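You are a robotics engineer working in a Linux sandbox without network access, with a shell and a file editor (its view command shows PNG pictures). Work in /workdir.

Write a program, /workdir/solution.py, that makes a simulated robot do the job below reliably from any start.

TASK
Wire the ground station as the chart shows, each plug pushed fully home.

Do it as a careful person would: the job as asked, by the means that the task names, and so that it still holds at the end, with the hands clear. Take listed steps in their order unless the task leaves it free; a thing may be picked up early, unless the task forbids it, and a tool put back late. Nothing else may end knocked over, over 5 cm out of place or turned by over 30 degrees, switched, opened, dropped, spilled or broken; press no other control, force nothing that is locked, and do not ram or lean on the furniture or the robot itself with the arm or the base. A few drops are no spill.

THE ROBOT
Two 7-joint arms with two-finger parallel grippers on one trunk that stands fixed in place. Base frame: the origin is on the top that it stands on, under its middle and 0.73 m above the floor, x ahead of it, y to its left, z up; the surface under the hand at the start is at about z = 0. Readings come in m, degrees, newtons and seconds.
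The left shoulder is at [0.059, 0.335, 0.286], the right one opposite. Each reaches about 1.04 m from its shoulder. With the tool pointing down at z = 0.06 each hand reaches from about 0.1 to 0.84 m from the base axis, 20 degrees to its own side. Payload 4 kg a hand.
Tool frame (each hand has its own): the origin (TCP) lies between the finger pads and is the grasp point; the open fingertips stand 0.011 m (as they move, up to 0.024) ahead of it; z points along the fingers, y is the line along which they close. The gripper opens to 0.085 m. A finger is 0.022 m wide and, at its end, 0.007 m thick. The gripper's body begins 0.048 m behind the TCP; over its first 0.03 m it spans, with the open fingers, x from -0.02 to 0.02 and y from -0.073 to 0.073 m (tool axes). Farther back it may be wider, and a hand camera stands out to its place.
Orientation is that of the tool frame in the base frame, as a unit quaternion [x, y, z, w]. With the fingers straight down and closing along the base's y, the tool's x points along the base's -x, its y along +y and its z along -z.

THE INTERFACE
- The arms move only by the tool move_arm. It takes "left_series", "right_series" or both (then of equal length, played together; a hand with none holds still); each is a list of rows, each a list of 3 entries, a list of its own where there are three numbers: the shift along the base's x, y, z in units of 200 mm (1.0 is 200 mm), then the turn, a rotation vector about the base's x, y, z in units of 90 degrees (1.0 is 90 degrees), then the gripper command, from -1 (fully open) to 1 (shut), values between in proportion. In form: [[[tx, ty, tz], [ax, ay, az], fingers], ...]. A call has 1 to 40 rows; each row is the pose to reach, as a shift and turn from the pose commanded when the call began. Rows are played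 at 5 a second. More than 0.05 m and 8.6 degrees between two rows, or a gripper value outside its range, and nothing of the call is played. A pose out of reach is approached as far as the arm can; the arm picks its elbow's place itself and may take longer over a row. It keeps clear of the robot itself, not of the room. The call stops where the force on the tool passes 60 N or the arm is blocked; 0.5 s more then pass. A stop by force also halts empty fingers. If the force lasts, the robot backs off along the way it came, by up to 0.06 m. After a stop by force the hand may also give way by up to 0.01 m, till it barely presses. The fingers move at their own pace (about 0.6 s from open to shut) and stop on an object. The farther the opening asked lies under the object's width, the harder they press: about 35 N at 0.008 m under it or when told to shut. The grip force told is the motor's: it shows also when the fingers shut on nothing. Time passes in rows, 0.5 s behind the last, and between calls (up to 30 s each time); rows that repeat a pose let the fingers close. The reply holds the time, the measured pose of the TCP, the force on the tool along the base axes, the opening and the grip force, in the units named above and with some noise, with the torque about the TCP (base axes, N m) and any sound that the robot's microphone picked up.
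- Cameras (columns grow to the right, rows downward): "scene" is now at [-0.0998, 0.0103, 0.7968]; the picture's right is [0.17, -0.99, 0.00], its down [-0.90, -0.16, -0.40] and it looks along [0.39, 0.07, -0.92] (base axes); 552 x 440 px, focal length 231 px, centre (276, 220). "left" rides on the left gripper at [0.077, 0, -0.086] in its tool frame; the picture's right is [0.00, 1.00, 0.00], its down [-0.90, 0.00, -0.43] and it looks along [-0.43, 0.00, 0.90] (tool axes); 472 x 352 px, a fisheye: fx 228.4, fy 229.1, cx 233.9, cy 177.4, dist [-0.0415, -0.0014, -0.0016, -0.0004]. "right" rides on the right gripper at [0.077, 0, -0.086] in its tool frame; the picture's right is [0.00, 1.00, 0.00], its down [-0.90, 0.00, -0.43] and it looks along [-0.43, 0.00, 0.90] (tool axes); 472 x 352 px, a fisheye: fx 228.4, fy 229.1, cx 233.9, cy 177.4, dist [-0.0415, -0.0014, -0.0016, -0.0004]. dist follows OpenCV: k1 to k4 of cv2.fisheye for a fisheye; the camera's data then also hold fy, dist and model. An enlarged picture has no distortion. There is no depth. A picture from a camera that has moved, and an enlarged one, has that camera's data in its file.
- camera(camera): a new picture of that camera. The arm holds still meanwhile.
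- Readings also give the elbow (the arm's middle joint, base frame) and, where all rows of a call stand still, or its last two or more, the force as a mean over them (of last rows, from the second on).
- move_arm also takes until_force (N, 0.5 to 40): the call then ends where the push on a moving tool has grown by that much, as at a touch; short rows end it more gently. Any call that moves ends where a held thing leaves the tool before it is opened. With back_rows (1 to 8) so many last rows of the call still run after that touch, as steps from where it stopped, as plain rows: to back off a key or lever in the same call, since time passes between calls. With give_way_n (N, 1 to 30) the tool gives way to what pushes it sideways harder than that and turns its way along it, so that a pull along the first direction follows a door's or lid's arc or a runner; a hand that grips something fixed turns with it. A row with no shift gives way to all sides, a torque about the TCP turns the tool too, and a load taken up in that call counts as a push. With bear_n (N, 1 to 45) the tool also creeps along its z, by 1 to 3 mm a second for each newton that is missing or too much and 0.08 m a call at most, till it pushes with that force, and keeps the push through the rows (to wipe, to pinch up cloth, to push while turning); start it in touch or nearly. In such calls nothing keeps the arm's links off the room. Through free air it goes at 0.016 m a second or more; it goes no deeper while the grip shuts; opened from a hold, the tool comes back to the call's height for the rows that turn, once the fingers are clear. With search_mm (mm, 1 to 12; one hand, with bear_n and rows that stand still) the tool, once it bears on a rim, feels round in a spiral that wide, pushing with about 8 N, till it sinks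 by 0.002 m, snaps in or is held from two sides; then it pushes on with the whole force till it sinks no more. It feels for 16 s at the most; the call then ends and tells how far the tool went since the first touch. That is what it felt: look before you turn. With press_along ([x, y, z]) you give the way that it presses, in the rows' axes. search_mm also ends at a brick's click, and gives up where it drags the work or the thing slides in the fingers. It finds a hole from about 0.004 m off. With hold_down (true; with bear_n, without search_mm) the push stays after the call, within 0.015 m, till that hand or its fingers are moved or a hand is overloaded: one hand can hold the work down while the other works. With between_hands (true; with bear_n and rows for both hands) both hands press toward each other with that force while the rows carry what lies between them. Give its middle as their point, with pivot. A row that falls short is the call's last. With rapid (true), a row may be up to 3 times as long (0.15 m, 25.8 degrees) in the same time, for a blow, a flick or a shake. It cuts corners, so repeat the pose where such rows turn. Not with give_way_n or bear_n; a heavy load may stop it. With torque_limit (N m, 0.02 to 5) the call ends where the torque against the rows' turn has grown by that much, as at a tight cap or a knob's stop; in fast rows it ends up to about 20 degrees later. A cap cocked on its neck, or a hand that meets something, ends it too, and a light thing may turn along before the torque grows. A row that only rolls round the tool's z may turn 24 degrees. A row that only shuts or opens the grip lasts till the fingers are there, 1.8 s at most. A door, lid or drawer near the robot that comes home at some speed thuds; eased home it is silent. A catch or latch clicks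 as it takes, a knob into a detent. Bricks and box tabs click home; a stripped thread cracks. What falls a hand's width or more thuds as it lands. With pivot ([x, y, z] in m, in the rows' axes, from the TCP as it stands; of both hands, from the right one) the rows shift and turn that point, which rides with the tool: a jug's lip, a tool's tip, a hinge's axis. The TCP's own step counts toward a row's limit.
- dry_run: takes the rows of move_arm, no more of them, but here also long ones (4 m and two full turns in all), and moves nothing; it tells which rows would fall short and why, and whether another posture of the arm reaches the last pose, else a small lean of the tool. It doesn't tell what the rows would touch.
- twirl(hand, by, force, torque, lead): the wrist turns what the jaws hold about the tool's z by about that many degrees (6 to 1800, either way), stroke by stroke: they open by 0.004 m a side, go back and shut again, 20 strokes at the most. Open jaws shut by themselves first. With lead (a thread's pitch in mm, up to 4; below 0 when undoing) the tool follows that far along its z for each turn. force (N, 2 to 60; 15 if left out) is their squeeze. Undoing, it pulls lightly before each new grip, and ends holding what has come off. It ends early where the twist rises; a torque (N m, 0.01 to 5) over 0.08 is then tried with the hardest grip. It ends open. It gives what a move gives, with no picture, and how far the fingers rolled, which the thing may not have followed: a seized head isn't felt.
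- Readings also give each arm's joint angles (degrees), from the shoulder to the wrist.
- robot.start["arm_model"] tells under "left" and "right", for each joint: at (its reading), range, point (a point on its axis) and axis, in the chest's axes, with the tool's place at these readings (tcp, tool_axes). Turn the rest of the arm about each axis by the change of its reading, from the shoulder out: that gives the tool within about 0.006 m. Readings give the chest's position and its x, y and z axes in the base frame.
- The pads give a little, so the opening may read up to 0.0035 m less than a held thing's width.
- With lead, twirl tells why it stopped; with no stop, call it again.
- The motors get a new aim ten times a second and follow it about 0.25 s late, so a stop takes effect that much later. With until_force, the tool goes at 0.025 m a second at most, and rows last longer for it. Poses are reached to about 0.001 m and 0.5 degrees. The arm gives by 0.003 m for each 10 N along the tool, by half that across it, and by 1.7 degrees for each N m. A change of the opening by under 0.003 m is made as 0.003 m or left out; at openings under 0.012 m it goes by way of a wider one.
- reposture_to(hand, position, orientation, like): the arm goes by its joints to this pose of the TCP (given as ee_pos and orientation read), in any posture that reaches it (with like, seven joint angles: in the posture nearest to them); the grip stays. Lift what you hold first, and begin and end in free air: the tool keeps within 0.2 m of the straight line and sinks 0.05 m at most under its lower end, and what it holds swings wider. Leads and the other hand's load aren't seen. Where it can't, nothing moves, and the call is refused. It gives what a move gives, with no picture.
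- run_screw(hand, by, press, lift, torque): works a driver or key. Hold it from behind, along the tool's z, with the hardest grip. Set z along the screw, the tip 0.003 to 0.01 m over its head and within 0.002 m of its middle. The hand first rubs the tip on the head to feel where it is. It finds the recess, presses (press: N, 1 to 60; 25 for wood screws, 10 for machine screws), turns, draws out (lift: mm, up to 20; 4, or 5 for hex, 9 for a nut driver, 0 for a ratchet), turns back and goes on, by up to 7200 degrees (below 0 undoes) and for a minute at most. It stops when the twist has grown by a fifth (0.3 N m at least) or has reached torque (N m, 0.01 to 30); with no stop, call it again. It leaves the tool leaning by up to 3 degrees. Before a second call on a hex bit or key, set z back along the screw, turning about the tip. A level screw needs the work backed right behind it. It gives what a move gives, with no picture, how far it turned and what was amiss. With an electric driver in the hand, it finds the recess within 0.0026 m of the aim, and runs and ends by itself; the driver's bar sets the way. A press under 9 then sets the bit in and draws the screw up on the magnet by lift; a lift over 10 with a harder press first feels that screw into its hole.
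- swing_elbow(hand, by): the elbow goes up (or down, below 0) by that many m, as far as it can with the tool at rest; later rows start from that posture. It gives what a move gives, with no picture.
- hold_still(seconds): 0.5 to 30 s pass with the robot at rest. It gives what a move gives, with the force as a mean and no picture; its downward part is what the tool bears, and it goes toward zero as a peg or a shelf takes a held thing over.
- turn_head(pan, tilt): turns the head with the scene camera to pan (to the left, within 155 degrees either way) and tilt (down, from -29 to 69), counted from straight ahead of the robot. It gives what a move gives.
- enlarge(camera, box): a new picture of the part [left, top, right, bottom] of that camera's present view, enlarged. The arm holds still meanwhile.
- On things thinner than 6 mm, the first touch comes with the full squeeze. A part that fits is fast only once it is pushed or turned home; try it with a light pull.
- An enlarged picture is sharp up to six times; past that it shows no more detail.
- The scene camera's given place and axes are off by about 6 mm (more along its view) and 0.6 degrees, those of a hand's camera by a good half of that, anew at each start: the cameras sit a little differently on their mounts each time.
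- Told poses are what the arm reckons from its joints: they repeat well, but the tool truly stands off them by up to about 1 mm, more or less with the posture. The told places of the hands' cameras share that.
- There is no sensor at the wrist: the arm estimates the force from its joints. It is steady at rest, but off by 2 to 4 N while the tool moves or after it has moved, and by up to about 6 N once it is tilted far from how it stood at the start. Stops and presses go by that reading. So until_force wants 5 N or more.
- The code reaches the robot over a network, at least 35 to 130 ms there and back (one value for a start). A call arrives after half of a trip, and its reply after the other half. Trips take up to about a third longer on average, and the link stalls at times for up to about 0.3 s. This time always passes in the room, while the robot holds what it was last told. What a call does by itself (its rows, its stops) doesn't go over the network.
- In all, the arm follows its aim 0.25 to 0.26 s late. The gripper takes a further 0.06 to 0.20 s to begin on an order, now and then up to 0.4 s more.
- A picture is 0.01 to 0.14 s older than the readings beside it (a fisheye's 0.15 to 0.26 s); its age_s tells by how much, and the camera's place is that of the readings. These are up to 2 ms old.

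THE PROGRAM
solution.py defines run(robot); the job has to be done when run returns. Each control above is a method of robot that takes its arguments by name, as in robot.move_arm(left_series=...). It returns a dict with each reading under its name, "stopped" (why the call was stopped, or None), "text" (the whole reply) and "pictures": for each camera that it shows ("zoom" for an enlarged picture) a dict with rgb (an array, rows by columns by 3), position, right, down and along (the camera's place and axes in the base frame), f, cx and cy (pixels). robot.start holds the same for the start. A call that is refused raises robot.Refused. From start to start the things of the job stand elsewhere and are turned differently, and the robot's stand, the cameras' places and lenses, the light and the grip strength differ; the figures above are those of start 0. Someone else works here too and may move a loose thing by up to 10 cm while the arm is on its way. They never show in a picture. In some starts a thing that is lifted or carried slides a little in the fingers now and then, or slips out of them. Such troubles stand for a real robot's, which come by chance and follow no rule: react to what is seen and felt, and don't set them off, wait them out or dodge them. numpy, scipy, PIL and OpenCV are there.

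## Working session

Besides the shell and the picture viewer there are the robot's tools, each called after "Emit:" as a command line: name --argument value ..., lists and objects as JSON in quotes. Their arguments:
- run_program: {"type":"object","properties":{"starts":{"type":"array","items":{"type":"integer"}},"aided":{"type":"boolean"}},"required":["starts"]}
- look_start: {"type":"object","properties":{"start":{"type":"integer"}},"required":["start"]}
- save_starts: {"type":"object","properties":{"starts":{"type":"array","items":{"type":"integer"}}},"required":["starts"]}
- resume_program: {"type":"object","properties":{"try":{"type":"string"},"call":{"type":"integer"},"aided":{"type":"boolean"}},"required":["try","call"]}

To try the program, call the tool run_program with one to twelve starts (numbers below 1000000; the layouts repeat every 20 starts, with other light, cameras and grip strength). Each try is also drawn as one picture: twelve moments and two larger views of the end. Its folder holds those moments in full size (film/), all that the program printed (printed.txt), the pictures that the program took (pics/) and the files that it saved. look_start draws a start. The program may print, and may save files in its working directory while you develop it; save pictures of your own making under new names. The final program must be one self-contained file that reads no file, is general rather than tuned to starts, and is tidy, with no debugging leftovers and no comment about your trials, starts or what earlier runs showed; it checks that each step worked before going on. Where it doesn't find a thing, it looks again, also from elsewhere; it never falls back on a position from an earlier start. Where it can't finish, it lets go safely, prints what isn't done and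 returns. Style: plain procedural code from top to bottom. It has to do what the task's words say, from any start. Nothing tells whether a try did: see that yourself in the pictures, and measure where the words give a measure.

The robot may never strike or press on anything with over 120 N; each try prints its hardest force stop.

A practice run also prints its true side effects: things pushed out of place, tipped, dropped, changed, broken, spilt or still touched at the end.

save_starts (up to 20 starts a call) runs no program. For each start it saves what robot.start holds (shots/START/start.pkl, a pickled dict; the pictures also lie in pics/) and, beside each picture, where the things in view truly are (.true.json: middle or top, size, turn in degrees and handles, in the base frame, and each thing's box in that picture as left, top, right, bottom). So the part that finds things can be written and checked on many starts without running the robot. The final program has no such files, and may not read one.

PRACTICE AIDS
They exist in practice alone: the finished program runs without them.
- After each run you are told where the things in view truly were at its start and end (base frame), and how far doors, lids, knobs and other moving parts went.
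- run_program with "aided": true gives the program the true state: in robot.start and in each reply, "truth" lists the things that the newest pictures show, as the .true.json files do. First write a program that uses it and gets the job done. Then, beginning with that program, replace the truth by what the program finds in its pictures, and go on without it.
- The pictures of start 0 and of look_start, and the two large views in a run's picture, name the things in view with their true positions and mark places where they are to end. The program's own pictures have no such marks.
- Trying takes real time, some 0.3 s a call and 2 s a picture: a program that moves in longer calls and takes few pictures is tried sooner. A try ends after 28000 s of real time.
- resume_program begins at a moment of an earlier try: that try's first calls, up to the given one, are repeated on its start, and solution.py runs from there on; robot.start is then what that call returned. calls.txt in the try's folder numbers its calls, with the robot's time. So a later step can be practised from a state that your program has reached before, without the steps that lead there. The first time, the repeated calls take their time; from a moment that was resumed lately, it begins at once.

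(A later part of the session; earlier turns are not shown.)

```bash
cd /workdir && cat dev/p8_act.py dev/p6_survey.py
```

```text
# ---------------------------------------------------------------- looking at the leads

def sight_plug(bot, hand, plug):
    """The plug as the hand camera finds it near its expected place, or None."""
    view = close_view(bot, hand, plug['centre'], plug['heading'], 0.045)
    seen = fit_plug(view, plug['colour'], plug['centre'], plug['heading'] + np.radians(np.arange(-12, 13, 4)), 0.01)
    seen = fit_plug(view, plug['colour'], seen['centre'], seen['heading'] + np.radians(np.arange(-3, 3.1, 1)), 0.002)
    return seen if seen['score'] > 0.45 else None


def check_seat(bot, hand, socket):
    """Looks with a hand that hovers over a socket whether its plug is fully home, and notes it. Gives the plug, if any."""
    station = bot['stations'][hand]
    seen = sight_plug(bot, hand, seated_plug(station, socket))
    bot['home'].discard(socket)
    if seen is not None and to_station(station, seen['centre'])[0] > -BODY_END - 0.0022:
        bot['home'].add(socket)
    return [] if seen is None else [dict(seen, socket=socket)]


def hover_at(bot, poses, height):
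    """Brings a hand to whichever of the poses is easiest to reach. Gives that hand, or None."""
    for hand, pose in sorted(itertools.product(bot['stations'], poses), key=lambda option: strain(bot, *option))[:6]:
        park(bot, other_hand(hand))
        way = way_over(present_pose(bot, hand), pose, height)
        if in_reach(bot, hand, way) and arrive(bot, hand, way):
            return hand
    return None


def visit_seat(bot, socket):
    pose = raised(seat_pose(bot, socket), HOVER)
    hand = hover_at(bot, [pose], pose[2])
    return [] if hand is None else check_seat(bot, hand, socket)


def plugs_from_above(bot, place, known):
    """The plugs around a place on the table that a hand camera shows besides the known ones."""
    station = bot['station']
    point = to_base(station, *np.clip(to_station(station, place), [-0.34, -0.38], [-0.03, 0.34]), BODY_SIDE)
    poses = [at_height(make_pose(point + 0.04 * heading_vector(angle), angle), 0.17) for angle in np.radians(np.arange(0, 360, 45))]
    hand = hover_at(bot, [pose for pose in poses if to_station(station, pose[:3])[0] < -0.05], TRAVEL_HEIGHT)
    return [] if hand is None else further_plugs(close_view(bot, hand, point, present_pose(bot, hand)[3], 0.1), station, known, 0.55)


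def likely_places(bot, leads, plugs):
    """Where to look for the plugs that the leads lack: at faint finds, earlier places and guesses, or all over."""
    seen = [plug for plug in all_plugs(leads) if plug['score']]
    places = []
    for plug in plugs + all_plugs(bot['leads']) + all_plugs(leads):
        alike = [other['centre'] for other in seen if other['colour'] == plug['colour']]
        if (len(alike) < SOCKET_COLOURS.count(plug['colour']) and plug['socket'] is None
                and all(np.linalg.norm(plug['centre'] - centre) > 0.015 for centre in alike)
                and all(np.linalg.norm(plug['centre'] - centre) > 0.05 for centre in places)):
            places.append(plug['centre'])
    if len(leads) < len(bot['pairs']) or bot['idle'] % 4 == 3:
        places += [to_base(bot['station'], u, v) for u in (-0.1, -0.26) for v in np.linspace(-0.32, 0.32, 5)]
    return places


def look_at_leads(bot):
    """Finds the plugs, in sockets or loose, and which belong together. What the head misses, a hand looks for."""
    for hand in HANDS:
        park(bot, hand)
    station = bot['station']
    corners = to_base(station, [0.05, 0.05, -0.38, -0.38], [0.42, -0.46, 0.42, -0.46])
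    view = top_view(head_pictures(bot, corners, 0.0009), to_base(station, 0.1, 0.44, 0.004), station['yaw'], (520, 940), 0.001)
    plugs = seated_plugs(view, station)
    for socket in filled_sockets(bot) - set(sockets_of(plugs)):
        plugs += visit_seat(bot, socket)
    plugs += further_plugs(view, station, plugs, 0.45)
    leads = sort_into_leads(view, plugs, bot['leads'])
    for place in likely_places(bot, leads, plugs):
        seen = [plug for plug in all_plugs(leads) if plug['score']]
        found = plugs_from_above(bot, place, seen) if len(seen) < len(SOCKET_V) else []
        if found:
            leads = sort_into_leads(view, seen + found, bot['leads'])
    for hand in HANDS:
        park(bot, hand)
    bot.update(view=view, leads=leads, bulky=view['points'][::8, ::8][bulky_things(view)[::8, ::8]])
    bot['home'] &= filled_sockets(bot)


# ---------------------------------------------------------------- taking, shifting and plugging in

def sight_grasp(bot, step):
    """Corrects the step's grasp by the hand camera. Tells whether the lead still lies there."""
    grasp, plug = step['grasp'], step['plug']
    if grasp['part'] != 'cord':
        seen = sight_plug(bot, grasp['hand'], plug)
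        if seen is not None:
            grasp.update(point=plug_grasp(seen, along=grasp['along'])['point'],
                         heading=grasp['heading'] + wrap(seen['heading'] - plug['heading']))
            plug.update(centre=seen['centre'], heading=seen['heading'])
        return seen is not None
    view = close_view(bot, grasp['hand'], grasp['point'], grasp['heading'], 0.045)
    middles = grasp['point'] + np.outer(np.arange(-0.005, 0.0051, 0.0005), heading_vector(grasp['heading'] + np.pi / 2))
    points = middles[:, None] + np.outer(np.linspace(-0.008, 0.008, 9), heading_vector(grasp['heading']))
    tint = ndimage.gaussian_filter1d(view_values(view, view['maps'][plug['colour']], points).mean(1), 2)
    grasp['point'] = middles[tint.argmax()]
    return tint.max() > 0.5


def sight_hold(bot, hand, colour, hold):
    """How the plug now sits in the fingers, by where its cord, boot and body end in the picture, or None."""
    now, step = present_pose(bot, hand), 0.0002
    turn, pivot = turn_of(now), held_point(hold, -GRASP_BACK)
    picture = hand_picture(bot, hand, now[:3] + turn.apply(pivot), 0.032)
    eye = turn.inv().apply(picture['position'] - now[:3])
    x, y = np.meshgrid(np.arange(-0.05, 0.04, step), np.linspace(-0.001, 0.001, 5))
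    rgb = resample([picture], now[:3] + np.stack([x, y, 0 * x + pivot[2]], -1) @ turn.as_matrix().T)[0]
    changes = -ndimage.gaussian_filter1d(colour_maps(rgb)[colour].mean(0), 2.5, order=1)
    slide, pitch = (grid.ravel() for grid in np.meshgrid(np.arange(-0.008, 0.008, 0.0001), np.radians(np.arange(-30, 30.1, 0.5))))
    holds = {'centre': pivot + np.outer(slide, [1, 0, 0]), 'pitch': pitch}
    scores = 0
    for along, above, change in PLUG_EDGES:
        rays = held_point(holds, along + GRASP_BACK, above) - eye
        scores = scores + change * np.interp(eye[0] + rays[:, 0] * (pivot[2] - eye[2]) / rays[:, 2], x[0], changes)
    best = scores.argmax()
    if scores[best] < 0.2:
        return None
    seen = {'centre': holds['centre'][best], 'pitch': pitch[best] - np.clip(pitch[best], *PITCH_DOUBT)}
    return dict(seen, centre=held_point(seen, GRASP_BACK), slide=slide[best])


def holds_body(bot, hand):
    return 0.0095 < bot['readings'][hand + '_gripper_width'] < 0.0145


def let_go(bot, hand, opening=NARROW_OPENING):
    """Opens the fingers and draws them off what they held."""
    set_fingers(bot, hand, opening)
    return arrive(bot, hand, [raised(present_pose(bot, hand), HOVER)], 0.02, 0.004)


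def take(bot, step):
    """Comes over the grasp, looks again, goes down and shuts. Tells whether the fingers hold what they should."""
    grasp, hand = step['grasp'], step['grasp']['hand']
    aim_fingers(bot, hand, grasp['opening'])
    if not arrive(bot, hand, way_over(present_pose(bot, hand), raised(grasp_pose(grasp), HOVER))) or not sight_grasp(bot, step):
        return False
    pose = grasp_pose(grasp)
    if not arrive(bot, hand, [raised(pose, 0.016)], 0.02, 0.0018):
        return False
    move(bot, hand, [pose], 0.004, until_force=8)
    if present_pose(bot, hand)[2] < pose[2] + 0.003:
        width = set_fingers(bot, hand, 0.0)
        if holds_body(bot, hand) if grasp['part'] == 'body' else width < 0.0062:
            return True
    let_go(bot, hand, grasp['opening'])
    return False


def put_down(bot, step, way, target):
    """Carries what is held along the way toward the target as far as its cord allows, lowers it and lets go."""
    hand, start = step['grasp']['hand'], present_pose(bot, step['grasp']['hand'])
    if not arrive(bot, hand, way + [raised(target, 0.018)], 0.02, 0.004, until_force=12):
        target = at_height(present_pose(bot, hand), target[2])
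    if bot['readings'][hand + '_gripper_width'] > 0.002:
        move(bot, hand, [raised(target, 0.002)], 0.004, until_force=8)
    let_go(bot, hand, step['grasp']['opening'] + 0.004)
    plug = step['plug']
    plug.update(centre=plug['centre'] + target[:3] - start[:3], heading=plug['heading'] + target[3] - start[3])


def shift(bot, step):
    put_down(bot, step, [raised(present_pose(bot, step['grasp']['hand']), 0.018)], step['target'])


def lay_aside(bot, step, hold):
    """Lays the held plug on a free place near the hand, to be taken anew."""
    hand, plug = step['grasp']['hand'], step['plug']
    now = present_pose(bot, hand)
    plug.update(centre=now[:3] + turn_of(now).apply(hold['centre']), heading=now[3])
    nearby = {'shift': (BODY_SIDE - plug['centre'][2]) * UP - 0.05 * heading_vector(bot['station']['yaw']), 'turn': 0.0}
    best = next(iter(resting_places(bot, step['lead'], plug, [hand])), nearby)
    target = make_pose(now[:3] + best['shift'], now[3] + best['turn'], now[4:])
    put_down(bot, step, way_over(now, target, CARRY_HEIGHT)[:2], target)


def snapped(replies):
    return any('snap' in str(reply.get('heard')) for reply in replies)


def push_home(bot, hand, socket, hold, search):
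    """Pushes the held plug in, with search after feeling for the hole. Tells whether it went all the way."""
    ahead, seat = heading_vector(bot['stations'][hand]['yaw']), socket_pose(bot, hand, socket, 0.0, hold)
    replies = []
    for force in (7, 25, 36) if search else (20, 30, 40):
        beyond = shifted(present_pose(bot, hand) if replies else seat, 0.055 * ahead)
        replies.append(move(bot, hand, [beyond], 0.003, until_force=force))
        if force < 10:
            replies.append(play(bot, hand, still_rows(bot, hand), bear_n=20, search_mm=5, press_along=ahead.tolist()))
        gap = (seat - present_pose(bot, hand))[:3] @ ahead
        if snapped(replies) or gap < 0.0005 or (gap > 0.008 and force > 10):
            break
    return snapped(replies) or gap < 0.002


def bring_in(bot, step, hold):
    """Carries the held plug to the step's socket and pushes it in, unless it has come to sit askew in the fingers."""
    hand, socket, colour = step['grasp']['hand'], step['socket'], step['plug']['colour']
    if not arrive(bot, hand, way_over(present_pose(bot, hand), socket_pose(bot, hand, socket, LOOK_GAP, hold), CARRY_HEIGHT), 0.03, 0.004):
        return False
    leeway = 1 + 0.5 * bot['missed'].count((hand, socket))
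    for search in (False, True):
        seen = sight_hold(bot, hand, colour, hold) if holds_body(bot, hand) else None
        if seen is None or abs(seen['pitch']) > 0.14 * leeway or abs(seen['slide']) > 0.0035 * leeway:
            return False
        if not arrive(bot, hand, [socket_pose(bot, hand, socket, PIN_LENGTHS[colour] + 0.005, seen)], 0.01):
            return False
        if push_home(bot, hand, socket, seen, search):
            return True
        arrive(bot, hand, [socket_pose(bot, hand, socket, LOOK_GAP, seen)], 0.005, 0.004)
    return False


def plug_in(bot, step):
    """Puts the held plug into the step's socket or, failing that, on the table. Tells whether it is home."""
    hand, socket, plug = step['grasp']['hand'], step['socket'], step['plug']
    hold = hold_of(present_pose(bot, hand), plug)
    if plug['socket'] == socket:
        push_home(bot, hand, socket, hold, False)
    if plug['socket'] == socket or bring_in(bot, step, hold):
        plug.update(seated_plug(bot['station'], socket))
        let_go(bot, hand)
        check_seat(bot, hand, socket)
    elif bot['readings'][hand + '_gripper_width'] > 0.002:
        lay_aside(bot, step, hold)
    else:
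        let_go(bot, hand)
    if socket not in bot['home']:
        bot['missed'].append((hand, socket))
    return socket in bot['home']


# ---------------------------------------------------------------- which plugs belong together
# A lead is the list of its two plugs. Each plug has the nearer half of the cord as its path, from the boot on.
# A plug that is out of sight is guessed from the cord and has a score of 0.

def other_end(lead, plug):
    return lead[lead[0] is plug]


def sockets_of(plugs):
    return tuple(sorted(plug['socket'] for plug in plugs if plug['socket'] is not None))


def all_plugs(leads):
    return [plug for lead in leads for plug in lead]


def filled_sockets(bot):
    return set(sockets_of(all_plugs(bot['leads'])))


def seated_plug(station, socket):
    """A plug that is home in that socket."""
    return {'centre': to_base(station, -BODY_END, SOCKET_V[socket], SOCKET_Z), 'heading': station['yaw'],
            'colour': SOCKET_COLOURS[socket], 'socket': socket}


def seated_plugs(view, station):
    plugs = []
    for socket, colour in enumerate(SOCKET_COLOURS):
        plug = fit_plug(view, colour, seated_plug(station, socket)['centre'], [station['yaw']], 0.007)
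        if plug['score'] > 0.45:
            plugs.append(dict(plug, socket=socket))
    return plugs


def bulky_things(view):
    """Where a top view shows something red or yellow that is too big for a plug."""
    mask = (view['maps'].max(0) > 0.3).astype(np.uint8)
    return cv2.dilate(cv2.morphologyEx(mask, cv2.MORPH_OPEN, disc(0.016 / view['step'])), disc(0.012 / view['step'])) > 0


def further_plugs(view, station, known, least):
    """The plugs on the table that a top view shows besides the known ones."""
    u, v = np.moveaxis(to_station(station, view['points']), -1, 0)
    on_table = ((u < -0.003) | (np.abs(v) > STATION_HALF)) & (np.abs(v) < STATION_HALF + 0.11) & ~bulky_things(view)
    return [plug for plug in loose_plugs(view, on_table, least)
            if all(np.linalg.norm(view_place(view, plug['centre']) - view_place(view, other['centre'])) * view['step'] > 0.014
                   for other in known if other['colour'] == plug['colour'])]


def match_cost(before, plug, plugs):
    """How unlikely it is that a lead's end, as it was before, is now this one of the plugs or, for None, unseen."""
    if before is not None and before['socket'] in sockets_of(plugs):
        return -20 if plug is not None and plug['socket'] == before['socket'] else 60
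    if plug is None:
        return 8
    doubt = -20 if plug['socket'] is not None else 5 - 25 * ramp(plug['score'], 0.45, 0.65)
    if before is None:
        return doubt
    way = np.linalg.norm(plug['centre'] - before['centre']) + 0.02 * abs(wrap(plug['heading'] - before['heading']))
    return doubt + min(5 * ramp(way, 0.004, 0.02) + way / 0.03, 12)


def best_matching(costs):
    """One cell of each lead's table, with the least sum and no index used twice but the last, which means unseen."""
    choices = {frozenset(): (0.0, [])}
    for table in costs:
        grown = {}
        for (used, (cost, cells)), cell in itertools.product(choices.items(), np.ndindex(table.shape)):
            taken = (used | set(cell)) - {len(table) - 1}
            if not used & set(cell) and cost + table[cell] < grown.get(taken, (np.inf,))[0]:
                grown[taken] = (cost + table[cell], cells + [cell])
        choices = grown
    return min(choices.values())[1]


def whole_lead(view, first, second, path):
    """The lead of two plugs, its path raised along the rays of sight to where it hangs from the second."""
    heights = np.maximum(path[:, 2], cord_height(second, np.linspace(CORD_LENGTH, 0, len(path))))
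    rays = path - view['eye']
    path = view['eye'] + rays * ((heights - view['eye'][2]) / rays[:, 2])[:, None]
    return [dict(first, path=path[:len(path) // 2]), dict(second, path=path[len(path) // 2:][::-1])]


def guessed_end(plug, path):
    heading = np.arctan2(*(path[-1] - path[-3])[1::-1])
    centre = (path[-1] - BOOT_END * heading_vector(heading)) * [1, 1, 0] + BODY_SIDE * UP
    return dict(plug, centre=centre, heading=heading, socket=None, score=0.0)


def join_plugs(view, plugs, earlier):
    """Sorts the plugs of one colour into leads, by their cords and by where the earlier leads' ends were."""
    joins, open_paths = zip(*(follow_cord(view, plug, plugs) for plug in plugs))
    one_way = np.array([[min(cost, 99) for cost, _ in row] for row in joins])
    links = np.minimum((one_way + one_way.T) / 2, np.minimum(one_way, one_way.T) + 4)
    table = np.pad(10 * links / (links + 8) + np.diag([np.inf] * len(plugs)), (0, 1))
    costs = [table + np.add.outer(*([match_cost(end, plug, plugs) for plug in plugs + [None]] for end in lead)) for lead in earlier]
    leads = []
    for i, j in map(sorted, best_matching(costs)):
        if j < len(plugs) and links[i, j] < 14:
            i, j = min((i, j), (j, i), key=lambda way: one_way[way])
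            leads.append(whole_lead(view, plugs[i], plugs[j], joins[i][j][1]))
        elif j < len(plugs):
            leads.append([dict(plugs[k], path=open_paths[k][:len(open_paths[k]) // 2]) for k in (i, j)])
        elif i < len(plugs):
            leads.append(whole_lead(view, plugs[i], guessed_end(plugs[i], open_paths[i]), open_paths[i]))
    return leads


def sort_into_leads(view, plugs, earlier):
    leads = []
    for colour in (RED, YELLOW):
        count = SOCKET_COLOURS.count(colour)
        group = [plug for plug in plugs if plug['colour'] == colour][:count + 2]
        known = [lead for lead in earlier if lead[0]['colour'] == colour]
        if group:
            leads += join_plugs(view, group, known + [[None, None]] * (count // 2 - len(known)))
    return leads
```

```bash
cd /workdir && cat dev/p5_cameras.py dev/p3_leads.py dev/p2_chart.py
```

```text
# ---------------------------------------------------------------- taking pictures and setting the cameras right

def corrected(picture, error):
    """The picture with its camera shifted and turned by that error, which is given in the camera's axes."""
    axes = np.array([picture[name] for name in ('right', 'down', 'along')], float)
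    right, down, along = Rotation.from_rotvec(error[3:] @ axes).apply(axes)
    return dict(picture, position=picture['position'] + error[:3] @ axes, right=right, down=down, along=along)


def enlarged(bot, camera, box):
    picture = bot['robot'].enlarge(camera=camera, box=[int(round(edge)) for edge in box])['pictures']['zoom']
    return corrected(picture, bot['errors'][camera])


def aim_head(bot, pan, tilt=60.0):
    command(bot, 'turn_head', pan=float(pan), tilt=float(tilt))
    bot['scene'] = bot['robot'].camera(camera='scene')['pictures']['scene']


def head_pictures(bot, corners, pixel):
    """Enlarged pictures that cover the corners' surroundings with pixels of about that size."""
    scene = bot['scene']
    full = np.array(scene['rgb'].shape[1::-1], float)
    places = np.clip(project(scene, corners), 0, full)
    low, span = places.min(0), np.ptp(places, axis=0) + 1
    zoom = min((np.mean(corners, 0) - scene['position']) @ scene['along'] / (pixel * scene['f']), 6)
    counts = np.maximum(np.ceil(span * zoom / full - 0.15), 1).astype(int)
    size = np.minimum(full * (span / counts / full).max() + 3, full)
    middles = [np.clip(low + span * (np.array(tile) + 0.5) / counts, size / 2, full - size / 2) for tile in np.ndindex(*counts)]
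    return [enlarged(bot, 'scene', np.r_[middle - size / 2, middle + size / 2]) for middle in middles]


def hand_picture(bot, hand, point, radius):
    """An enlarged picture of what lies within the radius around a point."""
    start, now = bot['robot'].start, present_pose(bot, hand)
    first = start['pictures'][hand]
    point = start[hand + '_ee_pos'] + (Rotation.from_quat(start[hand + '_orientation']) * turn_of(now).inv()).apply(point - now[:3])
    full = np.array(first['rgb'].shape[1::-1], float)
    half = min(first['f'] * radius / np.linalg.norm(point - first['position']), full.min() / 2)
    middle = np.clip(project(first, point), half, full - half)
    return enlarged(bot, hand, np.r_[middle - half, middle + half])


def close_view(bot, hand, point, heading, radius):
    """A top view of the point's surroundings from the hand camera."""
    corner = point + 1.35 * radius * (heading_vector(heading) + heading_vector(heading + np.pi / 2))
    return top_view([hand_picture(bot, hand, point, radius)], corner, heading, (300, 300), 0.009 * radius)


def socket_place(station, socket):
    return to_base(station, 0.0, SOCKET_V[socket], SOCKET_Z)


def ring_pose(station, socket):
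    return make_pose(to_base(station, -0.07, SOCKET_V[socket], 0.085), station['yaw'])


def ring_pixel(picture, station, socket, slack):
    """Where a picture shows the middle of a free socket's ring, or None. The slack is given upward and sideways."""
    step = 0.00025
    z, v = np.meshgrid(*(np.arange(-RING_RADIUS - extra, RING_RADIUS + extra, step) for extra in slack), indexing='ij')
    points = to_base(station, 0.0, SOCKET_V[socket] + v, SOCKET_Z + z)
    tint = colour_maps(resample([picture], points)[0])[SOCKET_COLOURS[socket]]
    count, labels = cv2.connectedComponents(ndimage.binary_fill_holes(tint > 0.5).astype(np.uint8))
    for spot in sorted((labels == label for label in range(1, count)), key=lambda spot: abs(v[spot].mean())):
        whole = not (spot[[0, -1]].any() or spot[:, [0, -1]].any())
        widths = np.array([np.ptp(z[spot]), np.ptp(v[spot])]) / (2 * RING_RADIUS)
        filled = spot.sum() * step ** 2 > 0.9 * widths.prod() * np.pi * RING_RADIUS ** 2
        if whole and filled and np.all(np.abs(widths - 1) < 0.3):
            return project(picture, points[spot].mean(0))
    return None


def ring_misses(sightings, error, station):
    """By how many millimetres the rings' pictures lie off their places."""
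    misses = []
    for picture, socket, pixel in sightings:
        place = socket_place(station, socket)
        scale = 1000 * np.linalg.norm(place - picture['position']) / picture['f']
        misses.append(scale * (project(corrected(picture, error), place) - pixel))
    return np.ravel(misses)


def correct_hand_camera(bot, hand):
    """Finds where a hand camera truly sits from how it shows the edges of its own fingers."""
    bot['errors'][hand] = np.zeros(6)
    set_fingers(bot, hand, 0.012)
    now, step = present_pose(bot, hand), 0.0002
    turn = turn_of(now)
    picture = hand_picture(bot, hand, now[:3] + turn.apply([FINGER_SIDE, 0, 0.002]), 0.024)
    z, y = np.meshgrid(np.arange(-0.03, 0.045, step), np.arange(-0.034, 0.034, step), indexing='ij')
    rgb, seen = resample([picture], now[:3] + np.stack([0 * y + FINGER_SIDE, y, z], -1) @ turn.as_matrix().T)
    light, inside = cv2.GaussianBlur(np.log(rgb + 12), (0, 0), 1.0), cv2.erode(seen.astype(np.uint8), disc(4))
    steps_z = inside * np.abs(np.tanh(12 * np.gradient(light, axis=0))).mean(-1)
    steps_y = inside * np.tanh(12 * np.gradient(light, axis=1)).mean(-1)
    long_edges = np.array([(side * at, t, side * sign) for side in (1, -1)
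                           for at, low, high, sign in FINGER_LONG_EDGES for t in np.linspace(low, high, 8)]).T
    cross_edges = np.array([(side * t, at, 1) for side in (1, -1)
                            for at, low, high in FINGER_CROSS_EDGES for t in np.linspace(low, high, 5)]).T
    best = np.array([1.0, 0.0, 0.0])
    for spans, counts in (((0.16, 0.012, 0.02), (17, 61, 101)), ((0.03, 0.0005, 0.0008), (31, 21, 33))):
        grid = np.meshgrid(*(b + np.linspace(-s, s, n) for b, s, n in zip(best, spans, counts)), indexing='ij')
        scale, dy, dz = (g[..., None] for g in grid)
        scores = sum((sign * ndimage.map_coordinates(layer, [(scale * ez + dz - z[0, 0]) / step, (scale * ey + dy - y[0, 0]) / step],
                                                     order=1)).mean(-1)
                     for layer, (ey, ez, sign) in ((steps_y, long_edges), (steps_z, cross_edges)))
        best = np.array([g.flat[scores.argmax()] for g in grid])
    told = turn.inv().apply(picture['position'] - now[:3])
    shift = turn.apply([FINGER_SIDE, 0, 0] - (np.r_[FINGER_SIDE, best[1:]] - told) / best[0] - told)
    bot['errors'][hand][:3] = [shift @ picture[name] for name in ('right', 'down', 'along')]
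    return scores.max() > 1.0


def measure_station(bot, hand):
    """The station's place as that hand finds it from close looks at the rings, or None."""
    station = next(iter(bot['stations'].values()), bot['station'])
    easy = [k for k in range(len(SOCKET_V)) if strain(bot, hand, ring_pose(station, k)) < 0.5][::SIDES[hand]]
    aim_fingers(bot, hand, FULL_OPENING)
    points = {}
    for group in np.array_split(easy, 3):
        for socket in sorted(group, key=lambda k: -abs(k - np.mean(easy))):
            way = way_over(present_pose(bot, hand), ring_pose(station, socket), 0.1)
            if in_reach(bot, hand, way) and arrive(bot, hand, way):
                known = bool(points or bot['stations'])
                picture = hand_picture(bot, hand, socket_place(station, socket), 0.04 if known else 0.06)
                pixel = ring_pixel(picture, station, socket, (0.024, 0.02) if known else (0.04, 0.04))
                if pixel is not None:
                    points[socket] = back_project(picture, pixel, SOCKET_Z * UP, UP)
                    station = dict(station, origin=station['origin'] + points[socket] - socket_place(station, socket))
                    break
    aim_fingers(bot, hand, NARROW_OPENING)
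    park(bot, hand)
    if len(points) < 2:
        return None
    station = fit_station(list(points.values()), list(points))
    return station if all(np.linalg.norm(point - socket_place(station, k)) < 0.003 for k, point in points.items()) else None


def correct_head_camera(bot, station):
    """Finds the head camera's error from where it shows the rings of the measured station."""
    bot['errors']['scene'] = np.zeros(6)
    pictures = head_pictures(bot, to_base(station, 0.0, [-0.29, -0.29, 0.29, 0.29], [0.0, 0.08, 0.0, 0.08]), 0.0007)
    sightings = [(picture, socket, ring_pixel(picture, bot['station'], socket, (0.008, 0.006)))
                 for picture in pictures for socket in range(len(SOCKET_V))]
    sightings = [sighting for sighting in sightings if sighting[2] is not None]
    spread = np.array([0.006, 0.006, 0.01] + [0.01] * 3)
    bot['errors']['scene'] = least_squares(lambda x: np.r_[ring_misses(sightings, x, station) / 0.5, x / spread],
                                           np.zeros(6), x_scale=spread, loss='soft_l1', f_scale=2.0).x


def locate_station(bot):
    """Searches for the station, if need be with the hands drawn up and the head turned elsewhere."""
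    for attempt, pan in enumerate((10, 10, -40, 55)):
        if attempt == 1:
            for hand in HANDS:
                now = present_pose(bot, hand)
                reach, azimuth = from_shoulder(hand, now)
                arrive(bot, hand, [shifted(at_height(now, 0.4), (0.27 - reach) * heading_vector(azimuth))], tolerance=0.02)
        aim_head(bot, pan)
        ahead = {'origin': np.zeros(3), 'yaw': np.radians(pan - 10)}
        station = find_station(head_pictures(bot, to_base(ahead, [0.2, 0.2, 0.8, 0.8], [-0.45, 0.5, -0.45, 0.5], SOCKET_Z), 0.0011))
        if station is not None:
            return station
    return None


def face_leads(bot, extra_pan=0.0):
    towards = to_base(bot['station'], -0.1, 0.0) - bot['scene']['position']
    aim_head(bot, np.degrees(np.arctan2(towards[1], towards[0])) + extra_pan)


def look_at_chart(bot):
    for pixel, extra_pan in ((0.0009, 0), (0.0007, 20), (0.0007, -20)):
        face_leads(bot, extra_pan)
        corners = chart_plane(bot['station'], 0.01)[[3, 3, -3, -3], [4, -4, 4, -4]]
        pairs = read_chart(head_pictures(bot, corners, pixel), bot['station'])
        if pairs is not None:
            return pairs
    return None


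# ---------------------------------------------------------------- plugs and cords in a picture

def top_view(pictures, corner, yaw, shape, step):
    """The pictures redrawn on the table, with yaw pointing up from the far left corner's place."""
    axes = -np.array([heading_vector(yaw), heading_vector(yaw + np.pi / 2)])
    points = corner + step * np.moveaxis(np.indices(shape), 0, -1) @ axes
    rgb, seen = resample(pictures, points)
    maps = colour_maps(rgb)
    light = cv2.GaussianBlur(rgb.max(-1), (0, 0), 0.6)
    around = cv2.blur(light, (int(0.03 / step),) * 2)
    return {'points': points, 'axes': axes, 'step': step, 'eye': np.array(pictures[0]['position']), 'rgb': rgb,
            'seen': seen, 'maps': maps, 'dark': (1 - ramp(light / (around + 1), 0.45, 0.8)) * (1 - maps.max(0)) * seen}


def view_place(view, points):
    """Row and column at which a top view shows base frame points."""
    corner, eye = view['points'][0, 0], view['eye']
    flat = eye + (points - eye) * ((corner[2] - eye[2]) / (points[..., 2:] - eye[2]))
    return (flat - corner) @ view['axes'].T / view['step']


def view_values(view, layer, points):
    place = view_place(view, np.asarray(points, float))
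    return ndimage.map_coordinates(layer, [place[..., 0].ravel(), place[..., 1].ravel()], order=1).reshape(place.shape[:-1])


def plug_parts(eye, points, centre, turn):
    """What the rays from the eye through the points meet: 1 the body, 2 the boot, 3 the cord, else 0."""
    origin, rays = turn.inv().apply(eye - centre), (points - eye) @ turn.as_matrix() + 1e-9
    parts, nearest = np.zeros(points.shape[:-1], int), np.full(points.shape[:-1], np.inf)
    for part, back, front, side in ((1, -BODY_END, BODY_END, 0.0056), (2, -0.018, -BODY_END, 0.0042),
                                    (2, BOOT_END, -0.018, 0.003), (3, -0.03, BOOT_END, 0.0018)):
        a, b = (np.array([back, -side, -side]) - origin) / rays, (np.array([front, side, side]) - origin) / rays
        enter, leave = np.minimum(a, b).max(-1), np.maximum(a, b).min(-1)
        hit = (enter < leave) & (enter < nearest)
        parts[hit], nearest[hit] = part, enter[hit]
    return parts


def fit_plug(view, colour, centre, headings, slack):
    """The best match of a plug's outline within slack of the centre, as a plug with its score."""
    half, spare = int(0.034 / view['step']), int(slack / view['step'])
    place = np.round(view_place(view, centre)).astype(int)
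    window = np.moveaxis(np.indices((2 * half + 1,) * 2) - half + place[:, None, None], 0, -1)
    points = view['points'][0, 0] + view['step'] * window @ view['axes']
    tint, dark = (cv2.getRectSubPix(layer.astype(np.float32), (2 * (half + spare) + 1,) * 2, place[::-1].astype(float))
                  for layer in (view['maps'][colour], view['dark']))
    best = {'score': -np.inf}
    for heading in headings:
        parts = plug_parts(view['eye'], points, centre, Rotation.from_euler('z', heading))
        body, boot, cord = ((parts == part).astype(np.float32) for part in (1, 2, 3))
        rim = cv2.dilate(body, disc(0.003 / view['step'])) * (parts == 0)
        weights = (0.75 * body / body.sum() + 0.1 * cord / cord.sum() - 0.3 * boot / boot.sum() - 0.45 * rim / rim.sum())
        scores = (cv2.matchTemplate(tint, weights.astype(np.float32), cv2.TM_CCORR)
                  + cv2.matchTemplate(dark, 0.15 * boot / boot.sum(), cv2.TM_CCORR))
        at = np.unravel_index(scores.argmax(), scores.shape)
        if scores[at] > best['score']:
            scale = (view['eye'][2] - centre[2]) / (view['eye'][2] - points[0, 0, 2])
            best = {'score': float(scores[at]), 'colour': colour, 'heading': wrap(heading), 'socket': None,
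                    'centre': centre + scale * view['step'] * (np.array(at) - spare) @ view['axes']}
    return best


def loose_plugs(view, allowed, least=0.5):
    """The plugs that lie on the allowed part of a top view, the clearest first."""
    found = []
    for colour in (RED, YELLOW):
        mask = ((view['maps'][colour] > 0.45) & allowed).astype(np.uint8)
        thickness = cv2.GaussianBlur(cv2.distanceTransform(mask, cv2.DIST_L2, 5), (0, 0), 0.002 / view['step']) * view['step']
        while thickness.max() > 0.0031 and len(found) < 60:
            at = np.unravel_index(thickness.argmax(), thickness.shape)
            ray = view['points'][at] - view['eye']
            centre = view['eye'] + ray * (BODY_SIDE - view['eye'][2]) / ray[2]
            plug = fit_plug(view, colour, centre, np.radians(np.arange(0, 360, 15)), 0.009)
            if plug['score'] > least - 0.15:
                plug = fit_plug(view, colour, plug['centre'], plug['heading'] + np.radians(np.arange(-10, 11, 2)), 0.003)
            found.append(plug)
            cv2.circle(thickness, (int(at[1]), int(at[0])), int(0.01 / view['step']), 0, -1)
    plugs = []
    for plug in sorted(found, key=lambda p: -p['score']):
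        if plug['score'] > least and not any(overlap(plug, other) for other in plugs):
            plugs.append(plug)
    return plugs


def overlap(plug, other):
    along, across, _ = Rotation.from_euler('z', -other['heading']).apply(plug['centre'] - other['centre'])
    return plug['colour'] == other['colour'] and abs(along) < 0.021 and abs(across) < 0.009


def boot_of(plug):
    return plug['centre'] + BOOT_END * heading_vector(plug['heading'])


def cord_height(plug, run):
    """How high a cord hangs at that distance from the plug's boot."""
    return 0.003 + (plug['centre'][2] - 0.003) * np.cos(np.pi / 2 * np.minimum(run / 0.13, 1)) ** 2


def follow_cord(view, plug, others, step=0.006, width=350):
    """Beam search along a plug's cord. Gives cost and path to each of the others, and the best path of all."""
    own, covering = view['maps'][plug['colour']], view['maps'][1 - plug['colour']]
    layer = np.maximum(np.minimum(1.15 * cv2.GaussianBlur(own, (0, 0), 1.0), 1), 0.6 * np.maximum(covering, ~view['seen']))
    bends = np.radians([-30, -22, -16, -11, -7, -4, -2, 0, 2, 4, 7, 11, 16, 22, 30])
    angle = plug['heading'] + np.pi + np.radians(np.arange(-12, 13, 6))
    paths, cost, bend = np.tile(boot_of(plug), (len(angle), 1, 1)), np.zeros(len(angle)), np.zeros(len(angle))
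    joins, open_path = [(np.inf, None)] * len(others), None
    for count in range(1, int((CORD_LENGTH + 0.05) / step)):
        parent, turn = np.repeat(np.arange(len(cost)), len(bends)), np.tile(bends, len(cost))
        angle, last = angle[parent] + turn, paths[parent, -1]
        rise = cord_height(plug, count * step) - cord_height(plug, (count - 1) * step)
        point = last + np.sqrt(step ** 2 - rise ** 2) * np.stack([np.cos(angle), np.sin(angle), 0 * angle], -1) + rise * UP
        support = view_values(view, layer, np.stack([point, (point + last) / 2])).mean(0)
        cost = cost[parent] + 2 * (1 - support) ** 2 + (turn / 0.5) ** 2 + ((turn - bend[parent]) / 0.3) ** 2
        order = np.argsort(cost)
        cells = np.round(np.column_stack([point[order, :2] / 0.0015, angle[order] / 0.09])).astype(np.int64)
        keep = order[np.sort(np.unique(cells @ [1, 4096, 4096 ** 2], return_index=True)[1])[:width]]
        paths = np.concatenate([paths[parent[keep]], point[keep, None]], 1)
        angle, cost, bend = angle[keep], cost[keep], turn[keep]
        if count == int(CORD_LENGTH / step):
            open_path = paths[0]
        for k, other in enumerate(others):
            gap = (view_place(view, boot_of(other)) - view_place(view, paths[:, -1])) * view['step'] @ view['axes']
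            along, across, _ = Rotation.from_euler('z', -other['heading']).apply(gap).T
            loose = plug['socket'] is None and other['socket'] is None
            stretch = (count * step + along - CORD_LENGTH) / (0.008 if loose else 0.016)
            total = (cost + (across / 0.003) ** 2 + (np.maximum(np.abs(along) - step / 2, 0) / 0.002) ** 2
                     + (wrap(angle - other['heading']) / 0.4) ** 2 + 4 * np.log1p(stretch ** 2 / 4)
                     + 2 * np.maximum(CORD_LENGTH / step - count, 0) ** 0.5)
            if total.min() < joins[k][0]:
                joins[k] = (total.min(), np.vstack([paths[total.argmin()], boot_of(other)]))
    return joins, open_path


# ---------------------------------------------------------------- the chart

def pairings(items):
    """Every way to group the items in twos."""
    if not items:
        yield []
    for k in range(1, len(items)):
        for rest in pairings(items[1:k] + items[k + 1:]):
            yield [(items[0], items[k])] + rest


def chart_plane(station, step):
    """A grid over the leaning plane behind the station in which the chart stands."""
    height, v = np.meshgrid(np.arange(0.33, 0.0, -step), np.arange(0.36, -0.36, -step), indexing='ij')
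    return to_base(station, 0.085 + 0.56 * height, v, 0.83 * height)


def chart_terminals(maps):
    """The ten dots of the chart from left to right, as column and row, or None."""
    dots = []
    for colour in (RED, YELLOW):
        mask = cv2.morphologyEx((maps[colour] > 0.4).astype(np.uint8), cv2.MORPH_OPEN, disc(2.6))
        _, _, stats, centres = cv2.connectedComponentsWithStats(mask)
        dots += [(*centre, colour) for centre, area in zip(centres[1:], stats[1:, 4]) if area < 160]
    dots = np.array(sorted(dots)).reshape(-1, 3)
    for a, b in itertools.combinations(dots, 2):
        if b[0] - a[0] > 200:
            off_line = np.abs(dots[:, 1] - np.interp(dots[:, 0], [a[0], b[0]], [a[1], b[1]]))
            row = dots[(off_line < 4) & (dots[:, 0] >= a[0]) & (dots[:, 0] <= b[0])]
            if tuple(row[:, 2]) == SOCKET_COLOURS:
                return row[:, :2]
    return None


def read_chart(pictures, station):
    """The pairs of sockets that the chart's U-shaped lines join, or None."""
    rgb = resample(pictures, chart_plane(station, 0.001))[0]
    terminals = chart_terminals(colour_maps(rgb))
    if terminals is None:
        return None
    on_paper = cv2.GaussianBlur(rgb, (0, 0), 0.8) / (cv2.medianBlur(rgb.astype(np.uint8), 21) + 1.0)
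    ink = [cv2.dilate(ramp(on_paper[..., c] - on_paper[..., c + 1], 0.08, 0.2), disc(2.5)) for c in (RED, YELLOW)]
    along = unit(terminals[-1] - terminals[0])
    depths = np.arange(16, 150, 2)[:, None, None]
    share = np.linspace(0, 1, 40)[:, None]

    def inked(colour, starts, ends):
        points = starts + (ends - starts) * share
        return ndimage.map_coordinates(ink[colour], [points[..., 1], points[..., 0]], order=1).mean(-1)

    best, best_score = None, 0.0
    for shear in np.arange(-0.12, 0.121, 0.015):
        down = np.array([-along[1], along[0]]) + shear * along
        scores = {}
        for i, j in itertools.combinations(range(len(terminals)), 2):
            colour = SOCKET_COLOURS[i]
            if SOCKET_COLOURS[j] == colour:
                a, b = terminals[i] + depths * down, terminals[j] + depths * down
                legs = np.minimum(inked(colour, terminals[i], a), inked(colour, terminals[j], b))
                overshoot = np.maximum(inked(colour, a + 7 * down, a + 15 * down), inked(colour, b + 7 * down, b + 15 * down))
                scores[i, j] = np.max(np.minimum(legs, inked(colour, a, b)) - 0.5 * overshoot)
        pairs = []
        for colour in (RED, YELLOW):
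            sockets = [i for i, c in enumerate(SOCKET_COLOURS) if c == colour]
            pairs += max(pairings(sockets), key=lambda group: sum(scores[pair] for pair in group))
        score = min(scores[pair] for pair in pairs)
        if score > max(best_score, 0.6):
            best, best_score = sorted(pairs), score
    return best
```

```bash
cd /workdir && cat dev/hooks.py dev/devtools.py dev/devextra.py dev/build.py dev/sum.sh dev/t1.py dev/t5.py; ls runs | tail -20
```

```text
import sys; sys.path.insert(0, '/workdir/dev')
import devtools
devtools.install(globals())
"""Development hooks: logs robot calls and the main functions, keeps pictures."""
import sys, time, pickle, traceback, numpy as np, cv2, os
np.set_printoptions(precision=4, suppress=True, linewidth=200)
S = {'n': 0, 'depth': 0, 'truth': None, 'call': 0, 't': 0, 'pics': []}
def log(*a): print('%4d %6.1f ' % (S['call'], S['t']) + '  ' * S['depth'] + ' '.join(str(x) for x in a), file=S['f'], flush=True)
def brief(x):
    if isinstance(x, dict):
        if 'robot' in x: return 'bot'
        if 'rgb' in x: return 'img'
        return '{' + ' '.join('%s=%s' % (k, brief(v)) for k, v in x.items() if k not in ('path', 'points', 'seen', 'partner', 'view', 'plugs')) + '}'
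    if isinstance(x, (list, tuple)): return '[' + ' '.join(brief(v) for v in x[:8]) + ']'
    if isinstance(x, np.ndarray): return str(x).replace('  ', ' ') if x.size < 10 else 'arr'
    if isinstance(x, float): return '%.4g' % x
    return str(x)
def dump(name, obj): pickle.dump(obj, open('%03d_%s.pkl' % (S['call'], name), 'wb'))
class Spy:
    def __init__(s, robot): s._r = robot; s.start = robot.start; s.Refused = robot.Refused; S['truth'] = robot.start.get('truth')
    def __getattr__(s, name):
        def call(**kw):
            t = time.time(); S['call'] += 1
            try: r = getattr(s._r, name)(**kw); t = time.time() - t
            except s.Refused as e: log('> REFUSED', name, str(e)[:200]); raise
            S['t'] = r.get('time_s', S['t'])
            if r.get('truth') and name in ('enlarge', 'camera'): S['truth'] = r['truth']
            if name in ('move_arm', 'reposture_to', 'swing_elbow'):
                h = kw.get('hand') or ('left' if 'left_series' in kw else 'right')
                o = {k: v for k, v in kw.items() if k in ('until_force', 'bear_n', 'search_mm')}
                went = [v for k, v in r.items() if 'first touch' in k]
                log('>', h[0], len(kw.get(h + '_series', [])), o or '', r[h + '_ee_pos'], 'F', r[h + '_contact_force'], 'w', r[h + '_gripper_width'], 'J', [int(j) for j in r[h + '_joint angles']], 'E', [round(e, 2) for e in r[h + '_elbow']], r.get('heard') or '', went or '', (r['stopped'] or '')[:110], '%.1fs' % t)
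            elif name == 'dry_run' and 'short' in r['text']: log('>', 'dry', r['text'][:150])
            return r
        return call
def install(g):
    import importlib, devextra
    def wrap(name):
        f = g[name]
        def w(*a, **k):
            log(name, brief([x for x in a if not isinstance(x, dict)])); S['depth'] += 1
            try: r = f(*a, **k)
            finally: S['depth'] -= 1
            if r is not None: log('=', brief(r))
            return r
        g[name] = w
    devextra.patch(g, S, log, dump)
    for n in devextra.LOGGED:
        if n in g: wrap(n)
    run = g['run']
    def dev_run(robot):
        S['f'] = open('log.txt', 'w'); t = time.time()
        try: run(Spy(robot))
        except Exception: traceback.print_exc(file=S['f']); traceback.print_exc(limit=-2)
        log('real time %.0f' % (time.time() - t))
    g['run'] = dev_run
import numpy as np, cv2, time
LOGGED = 'locate_station choose_wrist look_at_chart measure_station correct_hand_camera take shift plug_in push_home lay_aside plugs_from_above visit_seat take_posture'.split()
def patch(g, S, log, dump):
    def truth_plugs():
        out = []
        for t in S['truth'] or []:
            if 'plug' in t['name']: out.append((t['name'][0], np.array(t['centre']), t.get('tilt')))
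        return out
    def near(p):
        T = truth_plugs()
        return min(T, key=lambda t: np.linalg.norm(t[1] - p)) if T else None
    def tag(bot, p):
        uv = g['to_station'](bot['station'], p['centre'])
        return ('S%d(%.1f,%.2f)' % (p['socket'], -1000 * (uv[0] + 0.013), p['score']) if p['socket'] is not None else
                '(%d,%d,%d;%.2f)' % (*(uv * 1000), np.degrees(g['wrap'](p['heading'] - bot['station']['yaw'])), p['score']))
    look = g['look_at_leads']
    def look_at_leads(bot, *a):
        t = time.time(); look(bot, *a); v = bot['view']
        im = np.clip(v['rgb'] * 110 / np.median(v['rgb'][..., 1]), 0, 255).astype(np.uint8)[..., ::-1].copy()
        px = lambda q: np.round(g['view_place'](v, q)[..., ::-1]).astype(np.int32)
        for k, lead in enumerate(bot['leads']):
            c = [(255, 255, 255), (255, 255, 0), (255, 0, 255), (0, 0, 0), (255, 120, 0), (0, 255, 0), (0, 255, 0)][k % 7]
            for q in px(np.vstack([p['path'] for p in lead])): cv2.circle(im, tuple(q), 1, c, -1)
            for p in lead: cv2.arrowedLine(im, tuple(px(p['centre'])), tuple(px(p['centre'] + 0.03 * g['heading_vector'](p['heading']))), c)
        cv2.putText(im, str(S['call']), (5, 25), 0, 0.8, (255, 255, 255), 2)
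        cv2.imwrite('%03d_look.png' % S['call'], im)
        dump('look', {'pictures': S['last'], 'station': bot['station'], 'stations': bot['stations'], 'truth': S['truth'], 'leads': bot['leads'], 'flipped': bot['flipped'], 'home': set(bot['home'])})
        log('LOOK', ' | '.join('RY'[l[0]['colour']] + ' ' + ' '.join(tag(bot, p) for p in l) for l in bot['leads']), '%.0fs' % (time.time() - t))
    g['look_at_leads'] = look_at_leads
    hp = g['head_pictures']
    def head_pictures(*a): S['last'] = hp(*a); return S['last']
    g['head_pictures'] = head_pictures
    ns = g['next_step']
    def next_step(bot):
        t = time.time(); s = ns(bot)
        if s:
            G = s['grasp']
            log('STEP', 'RY'[s['plug']['colour']], tag(bot, s['plug']), G['hand'], 'tips %.1f open %.0f lean %.0f run %s' % (G['tips'] * 1000, G['opening'] * 1000, np.degrees(np.linalg.norm(G['lean'])), G['part'] + '%d' % round(G['along'] * 1000)),
                'to', s['socket'] if s['socket'] is not None else (g['to_station'](bot['station'], s['target'][:3]) * 1000).round(), 'cost %.2f %.1fs' % (s['cost'], time.time() - t))
        else: log('STEP none')
        return s
    g['next_step'] = next_step
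    hpic = g['hand_picture']
    def hand_picture(bot, hand, point, radius):
        p = hpic(bot, hand, point, radius); now = g['present_pose'](bot, hand); t = near(point)
        dump('hand', {'picture': p, 'pose': now, 'point': point, 'radius': radius, 'truth': t, 'w': bot['readings'][hand + '_gripper_width'], 'station': bot['stations'].get(hand)})
        if t and np.linalg.norm(t[1] - point) < 0.03: log('true', t[1], t[2], 'in tool', (g['turn_of'](now).inv().apply(t[1] - now[:3]) * 1000).round(1))
        return p
    g['hand_picture'] = hand_picture
    sh = g['sight_hold']
    def sight_hold(bot, hand, colour, hold):
        r = sh(bot, hand, colour, hold)
        log('HOLD', 'prior', (hold['centre'] * 1000).round(1), r and ((r['centre'] * 1000).round(1), 'pitch %.1f slide %.1f' % (np.degrees(r['pitch']), r['slide'] * 1000)))
        return r
    g['sight_hold'] = sight_hold
    sp = g['sight_plug']
    def sight_plug(bot, hand, plug):
        r = sp(bot, hand, plug); st = bot['stations'][hand]
        log('SIGHT', hand[0], 'S%s' % plug['socket'] if plug['socket'] is not None else '', r and 'd %s turn %.0f score %.2f' % (((g['to_station'](st, r['centre']) - g['to_station'](st, plug['centre'])) * 1000).round(1), np.degrees(g['wrap'](r['heading'] - plug['heading'])), r['score']))
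        return r
    g['sight_plug'] = sight_plug
    fs = g['fit_station']
    def fit_station(points, sockets):
        r = fs(points, sockets)
        if len(points) < 5: log('rings', list(map(int, sockets)), ((g['to_station'](r, np.array(points)) - np.c_[0 * np.array(sockets), g['SOCKET_V'][sockets]]) * 1000).round(1).tolist())
        return r
    g['fit_station'] = fit_station
"""build.py [dev]: joins the parts into dev/core.py; 'dev' or 'final' also writes solution.py"""
import glob, sys
text = ''.join(open(f).read() for f in sorted(glob.glob('/workdir/dev/p[0-9]_*.py')))
open('/workdir/dev/core.py', 'w').write(text)
if 'final' in sys.argv: open('/workdir/solution.py', 'w').write(text)
if 'dev' in sys.argv: open('/workdir/solution.py', 'w').write(text + '\n\n' + open('/workdir/dev/hooks.py').read())
#!/bin/bash
# sum.sh run: one line for each noteworthy event
for d in /workdir/runs/$1*; do echo "== $(basename $d): $(grep -c ' STEP ' $d/log.txt) steps, $(tail -1 $d/log.txt | sed -E 's/ +/ /g')"
python - $d/log.txt <<'PY'
import sys, re
out=[]
for l in open(sys.argv[1]):
    w=l.split()
    if len(w)<3: continue
    if w[2]=='STEP':
        m=re.search(r'STEP (\w) (\S+) (\w)\w+ tips (\S+) open (\d+) lean (\d+) run (\S+) to (\[.*\]|\d)', l)
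        if not m: out.append('\n'+w[0]+':none' if 0 else w[0]+':none'); continue
        c,p,h,t,o,lean,run,to=m.groups()
        out.append('%s:%s%s%s%s%s' % (w[0], c, h, '' if lean=='0' else 'L'+lean, '' if run=='body-6' else run, '>'+to if len(to)==1 else '~'))
    elif w[2]=='=' and w[3]=='False' and l[12:14]=='= ': out.append('FAIL')
    elif 'pop' in l or 'thud' in l: out.append('(%s %s)' % (w[0], 'pop' if 'pop' in l else 'thud'))
    elif 'left the tool' in l: out.append('(%s slip)' % w[0])
    elif w[2] in ('lay_aside','plugs_from_above','take_posture'): out.append(w[2][:5])
    elif 'search_mm' in l: out.append('search')
    elif 'REFUSED' in l or 'Error' in l: out.append(l.strip()[:150])
    elif 'blocked' in l or 'passed 60' in l: out.append('(%s hard)' % w[0])
print(' '.join(out))
PY
done
import sys, glob, pickle, json, time; sys.path.insert(0,'/workdir/dev')
from core import *
def load(s,pat): return [pickle.load(open(f,'rb')) for f in sorted(glob.glob(f'/workdir/survey/{s}/{pat}*.pkl'))]
if __name__=='__main__':
    ims=[]
    for s in range(20):
        t=time.time(); st=find_station(load(s,'find')); t=time.time()-t
        st2=find_station(load(s,'table'))
        T=json.load(open(f'shots/{s}/pics/000_scene.true.json'))['things']
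        pl=to_station(st2,np.array([t['centre'] for t in T if 'plug' in t['name']]))
        ch=[to_station(st2,t['centre']).round(3) for t in T if 'chart' in t['name']]
        print(s,st['origin'].round(3)[:2],np.degrees(st['yaw']).round(1),len(st['seen']),len(st2['seen']),np.linalg.norm(st['origin']-st2['origin']).round(4),'%.2fs'%t,ch,np.sort(pl[:,0])[::-1][:4].round(3))
        U,V=np.meshgrid(np.arange(0.06,-0.34,-0.001),np.arange(0.42,-0.44,-0.001),indexing='ij')
        im,ok=resample(load(s,'table'),to_base(st2,U,V,0.003))
        im=np.clip(im*110/np.median(im[...,1]),0,255).astype(np.uint8)[...,::-1].copy()
        cv2.putText(im,str(s),(5,25),0,0.8,(255,255,255),2); ims.append(im)
    for k in range(2): cv2.imwrite(f'tmp/m{k}.png',np.vstack([np.hstack(ims[i:i+2]) for i in range(k*10,k*10+10,2)]))
"""trace costs of all complete pairings per look"""
import sys, glob, pickle; sys.path.insert(0,'/workdir/dev')
from core import *
import t1
def report(name, pics, st):
    view = top_view(pics, to_base(st, 0.1, 0.44, 0.004), st['yaw'], (520, 940), 0.001)
    plugs = seated_plugs(view, st); plugs += further_plugs(view, st, plugs, 0.45)
    out = name
    for c in (0, 1):
        P = [p for p in plugs if p['colour'] == c]
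        T = [follow_cord(view, p, P) for p in P]
        L = {}
        for i, j in itertools.combinations(range(len(P)), 2):
            b = sorted((T[i][0][j][0], T[j][0][i][0])); L[i, j] = min(np.mean(b), b[0] + 4)
        nm = lambda k: 'S%d' % P[k]['socket'] if P[k]['socket'] is not None else chr(97 + k)
        if len(P) % 2: out += ' | odd %s' % np.round([p['score'] for p in P], 2); continue
        R = sorted(pairings(list(range(len(P)))), key=lambda g: sum(L[p] for p in g))[:2]
        out += ' | ' + ' >> '.join(' '.join('%s%s:%.0f' % (nm(i), nm(j), min(L[i, j], 99)) for i, j in g) for g in R)
    print(out, flush=True)
if sys.argv[1] == 'survey':
    for s in range(20):
        pics = t1.load(s, 'table'); report(str(s), pics, find_station(pics))
else:
    for f in sorted(glob.glob('/workdir/runs/%s*/*look.pkl' % sys.argv[1]))[:int(sys.argv[2])]:
        d = pickle.load(open(f, 'rb')); report(f[-12:-9], d['pictures'], d['station'])
008_start17
008_start18
008_start19
009_start0
009_start3
010_start16
011_start0
011_start3
012_start21
012_start25
013_start0
014_start0
015_start2
015_start3
016_start22
016_start23
016_start24
016_start37
016_start39
016_start45
```

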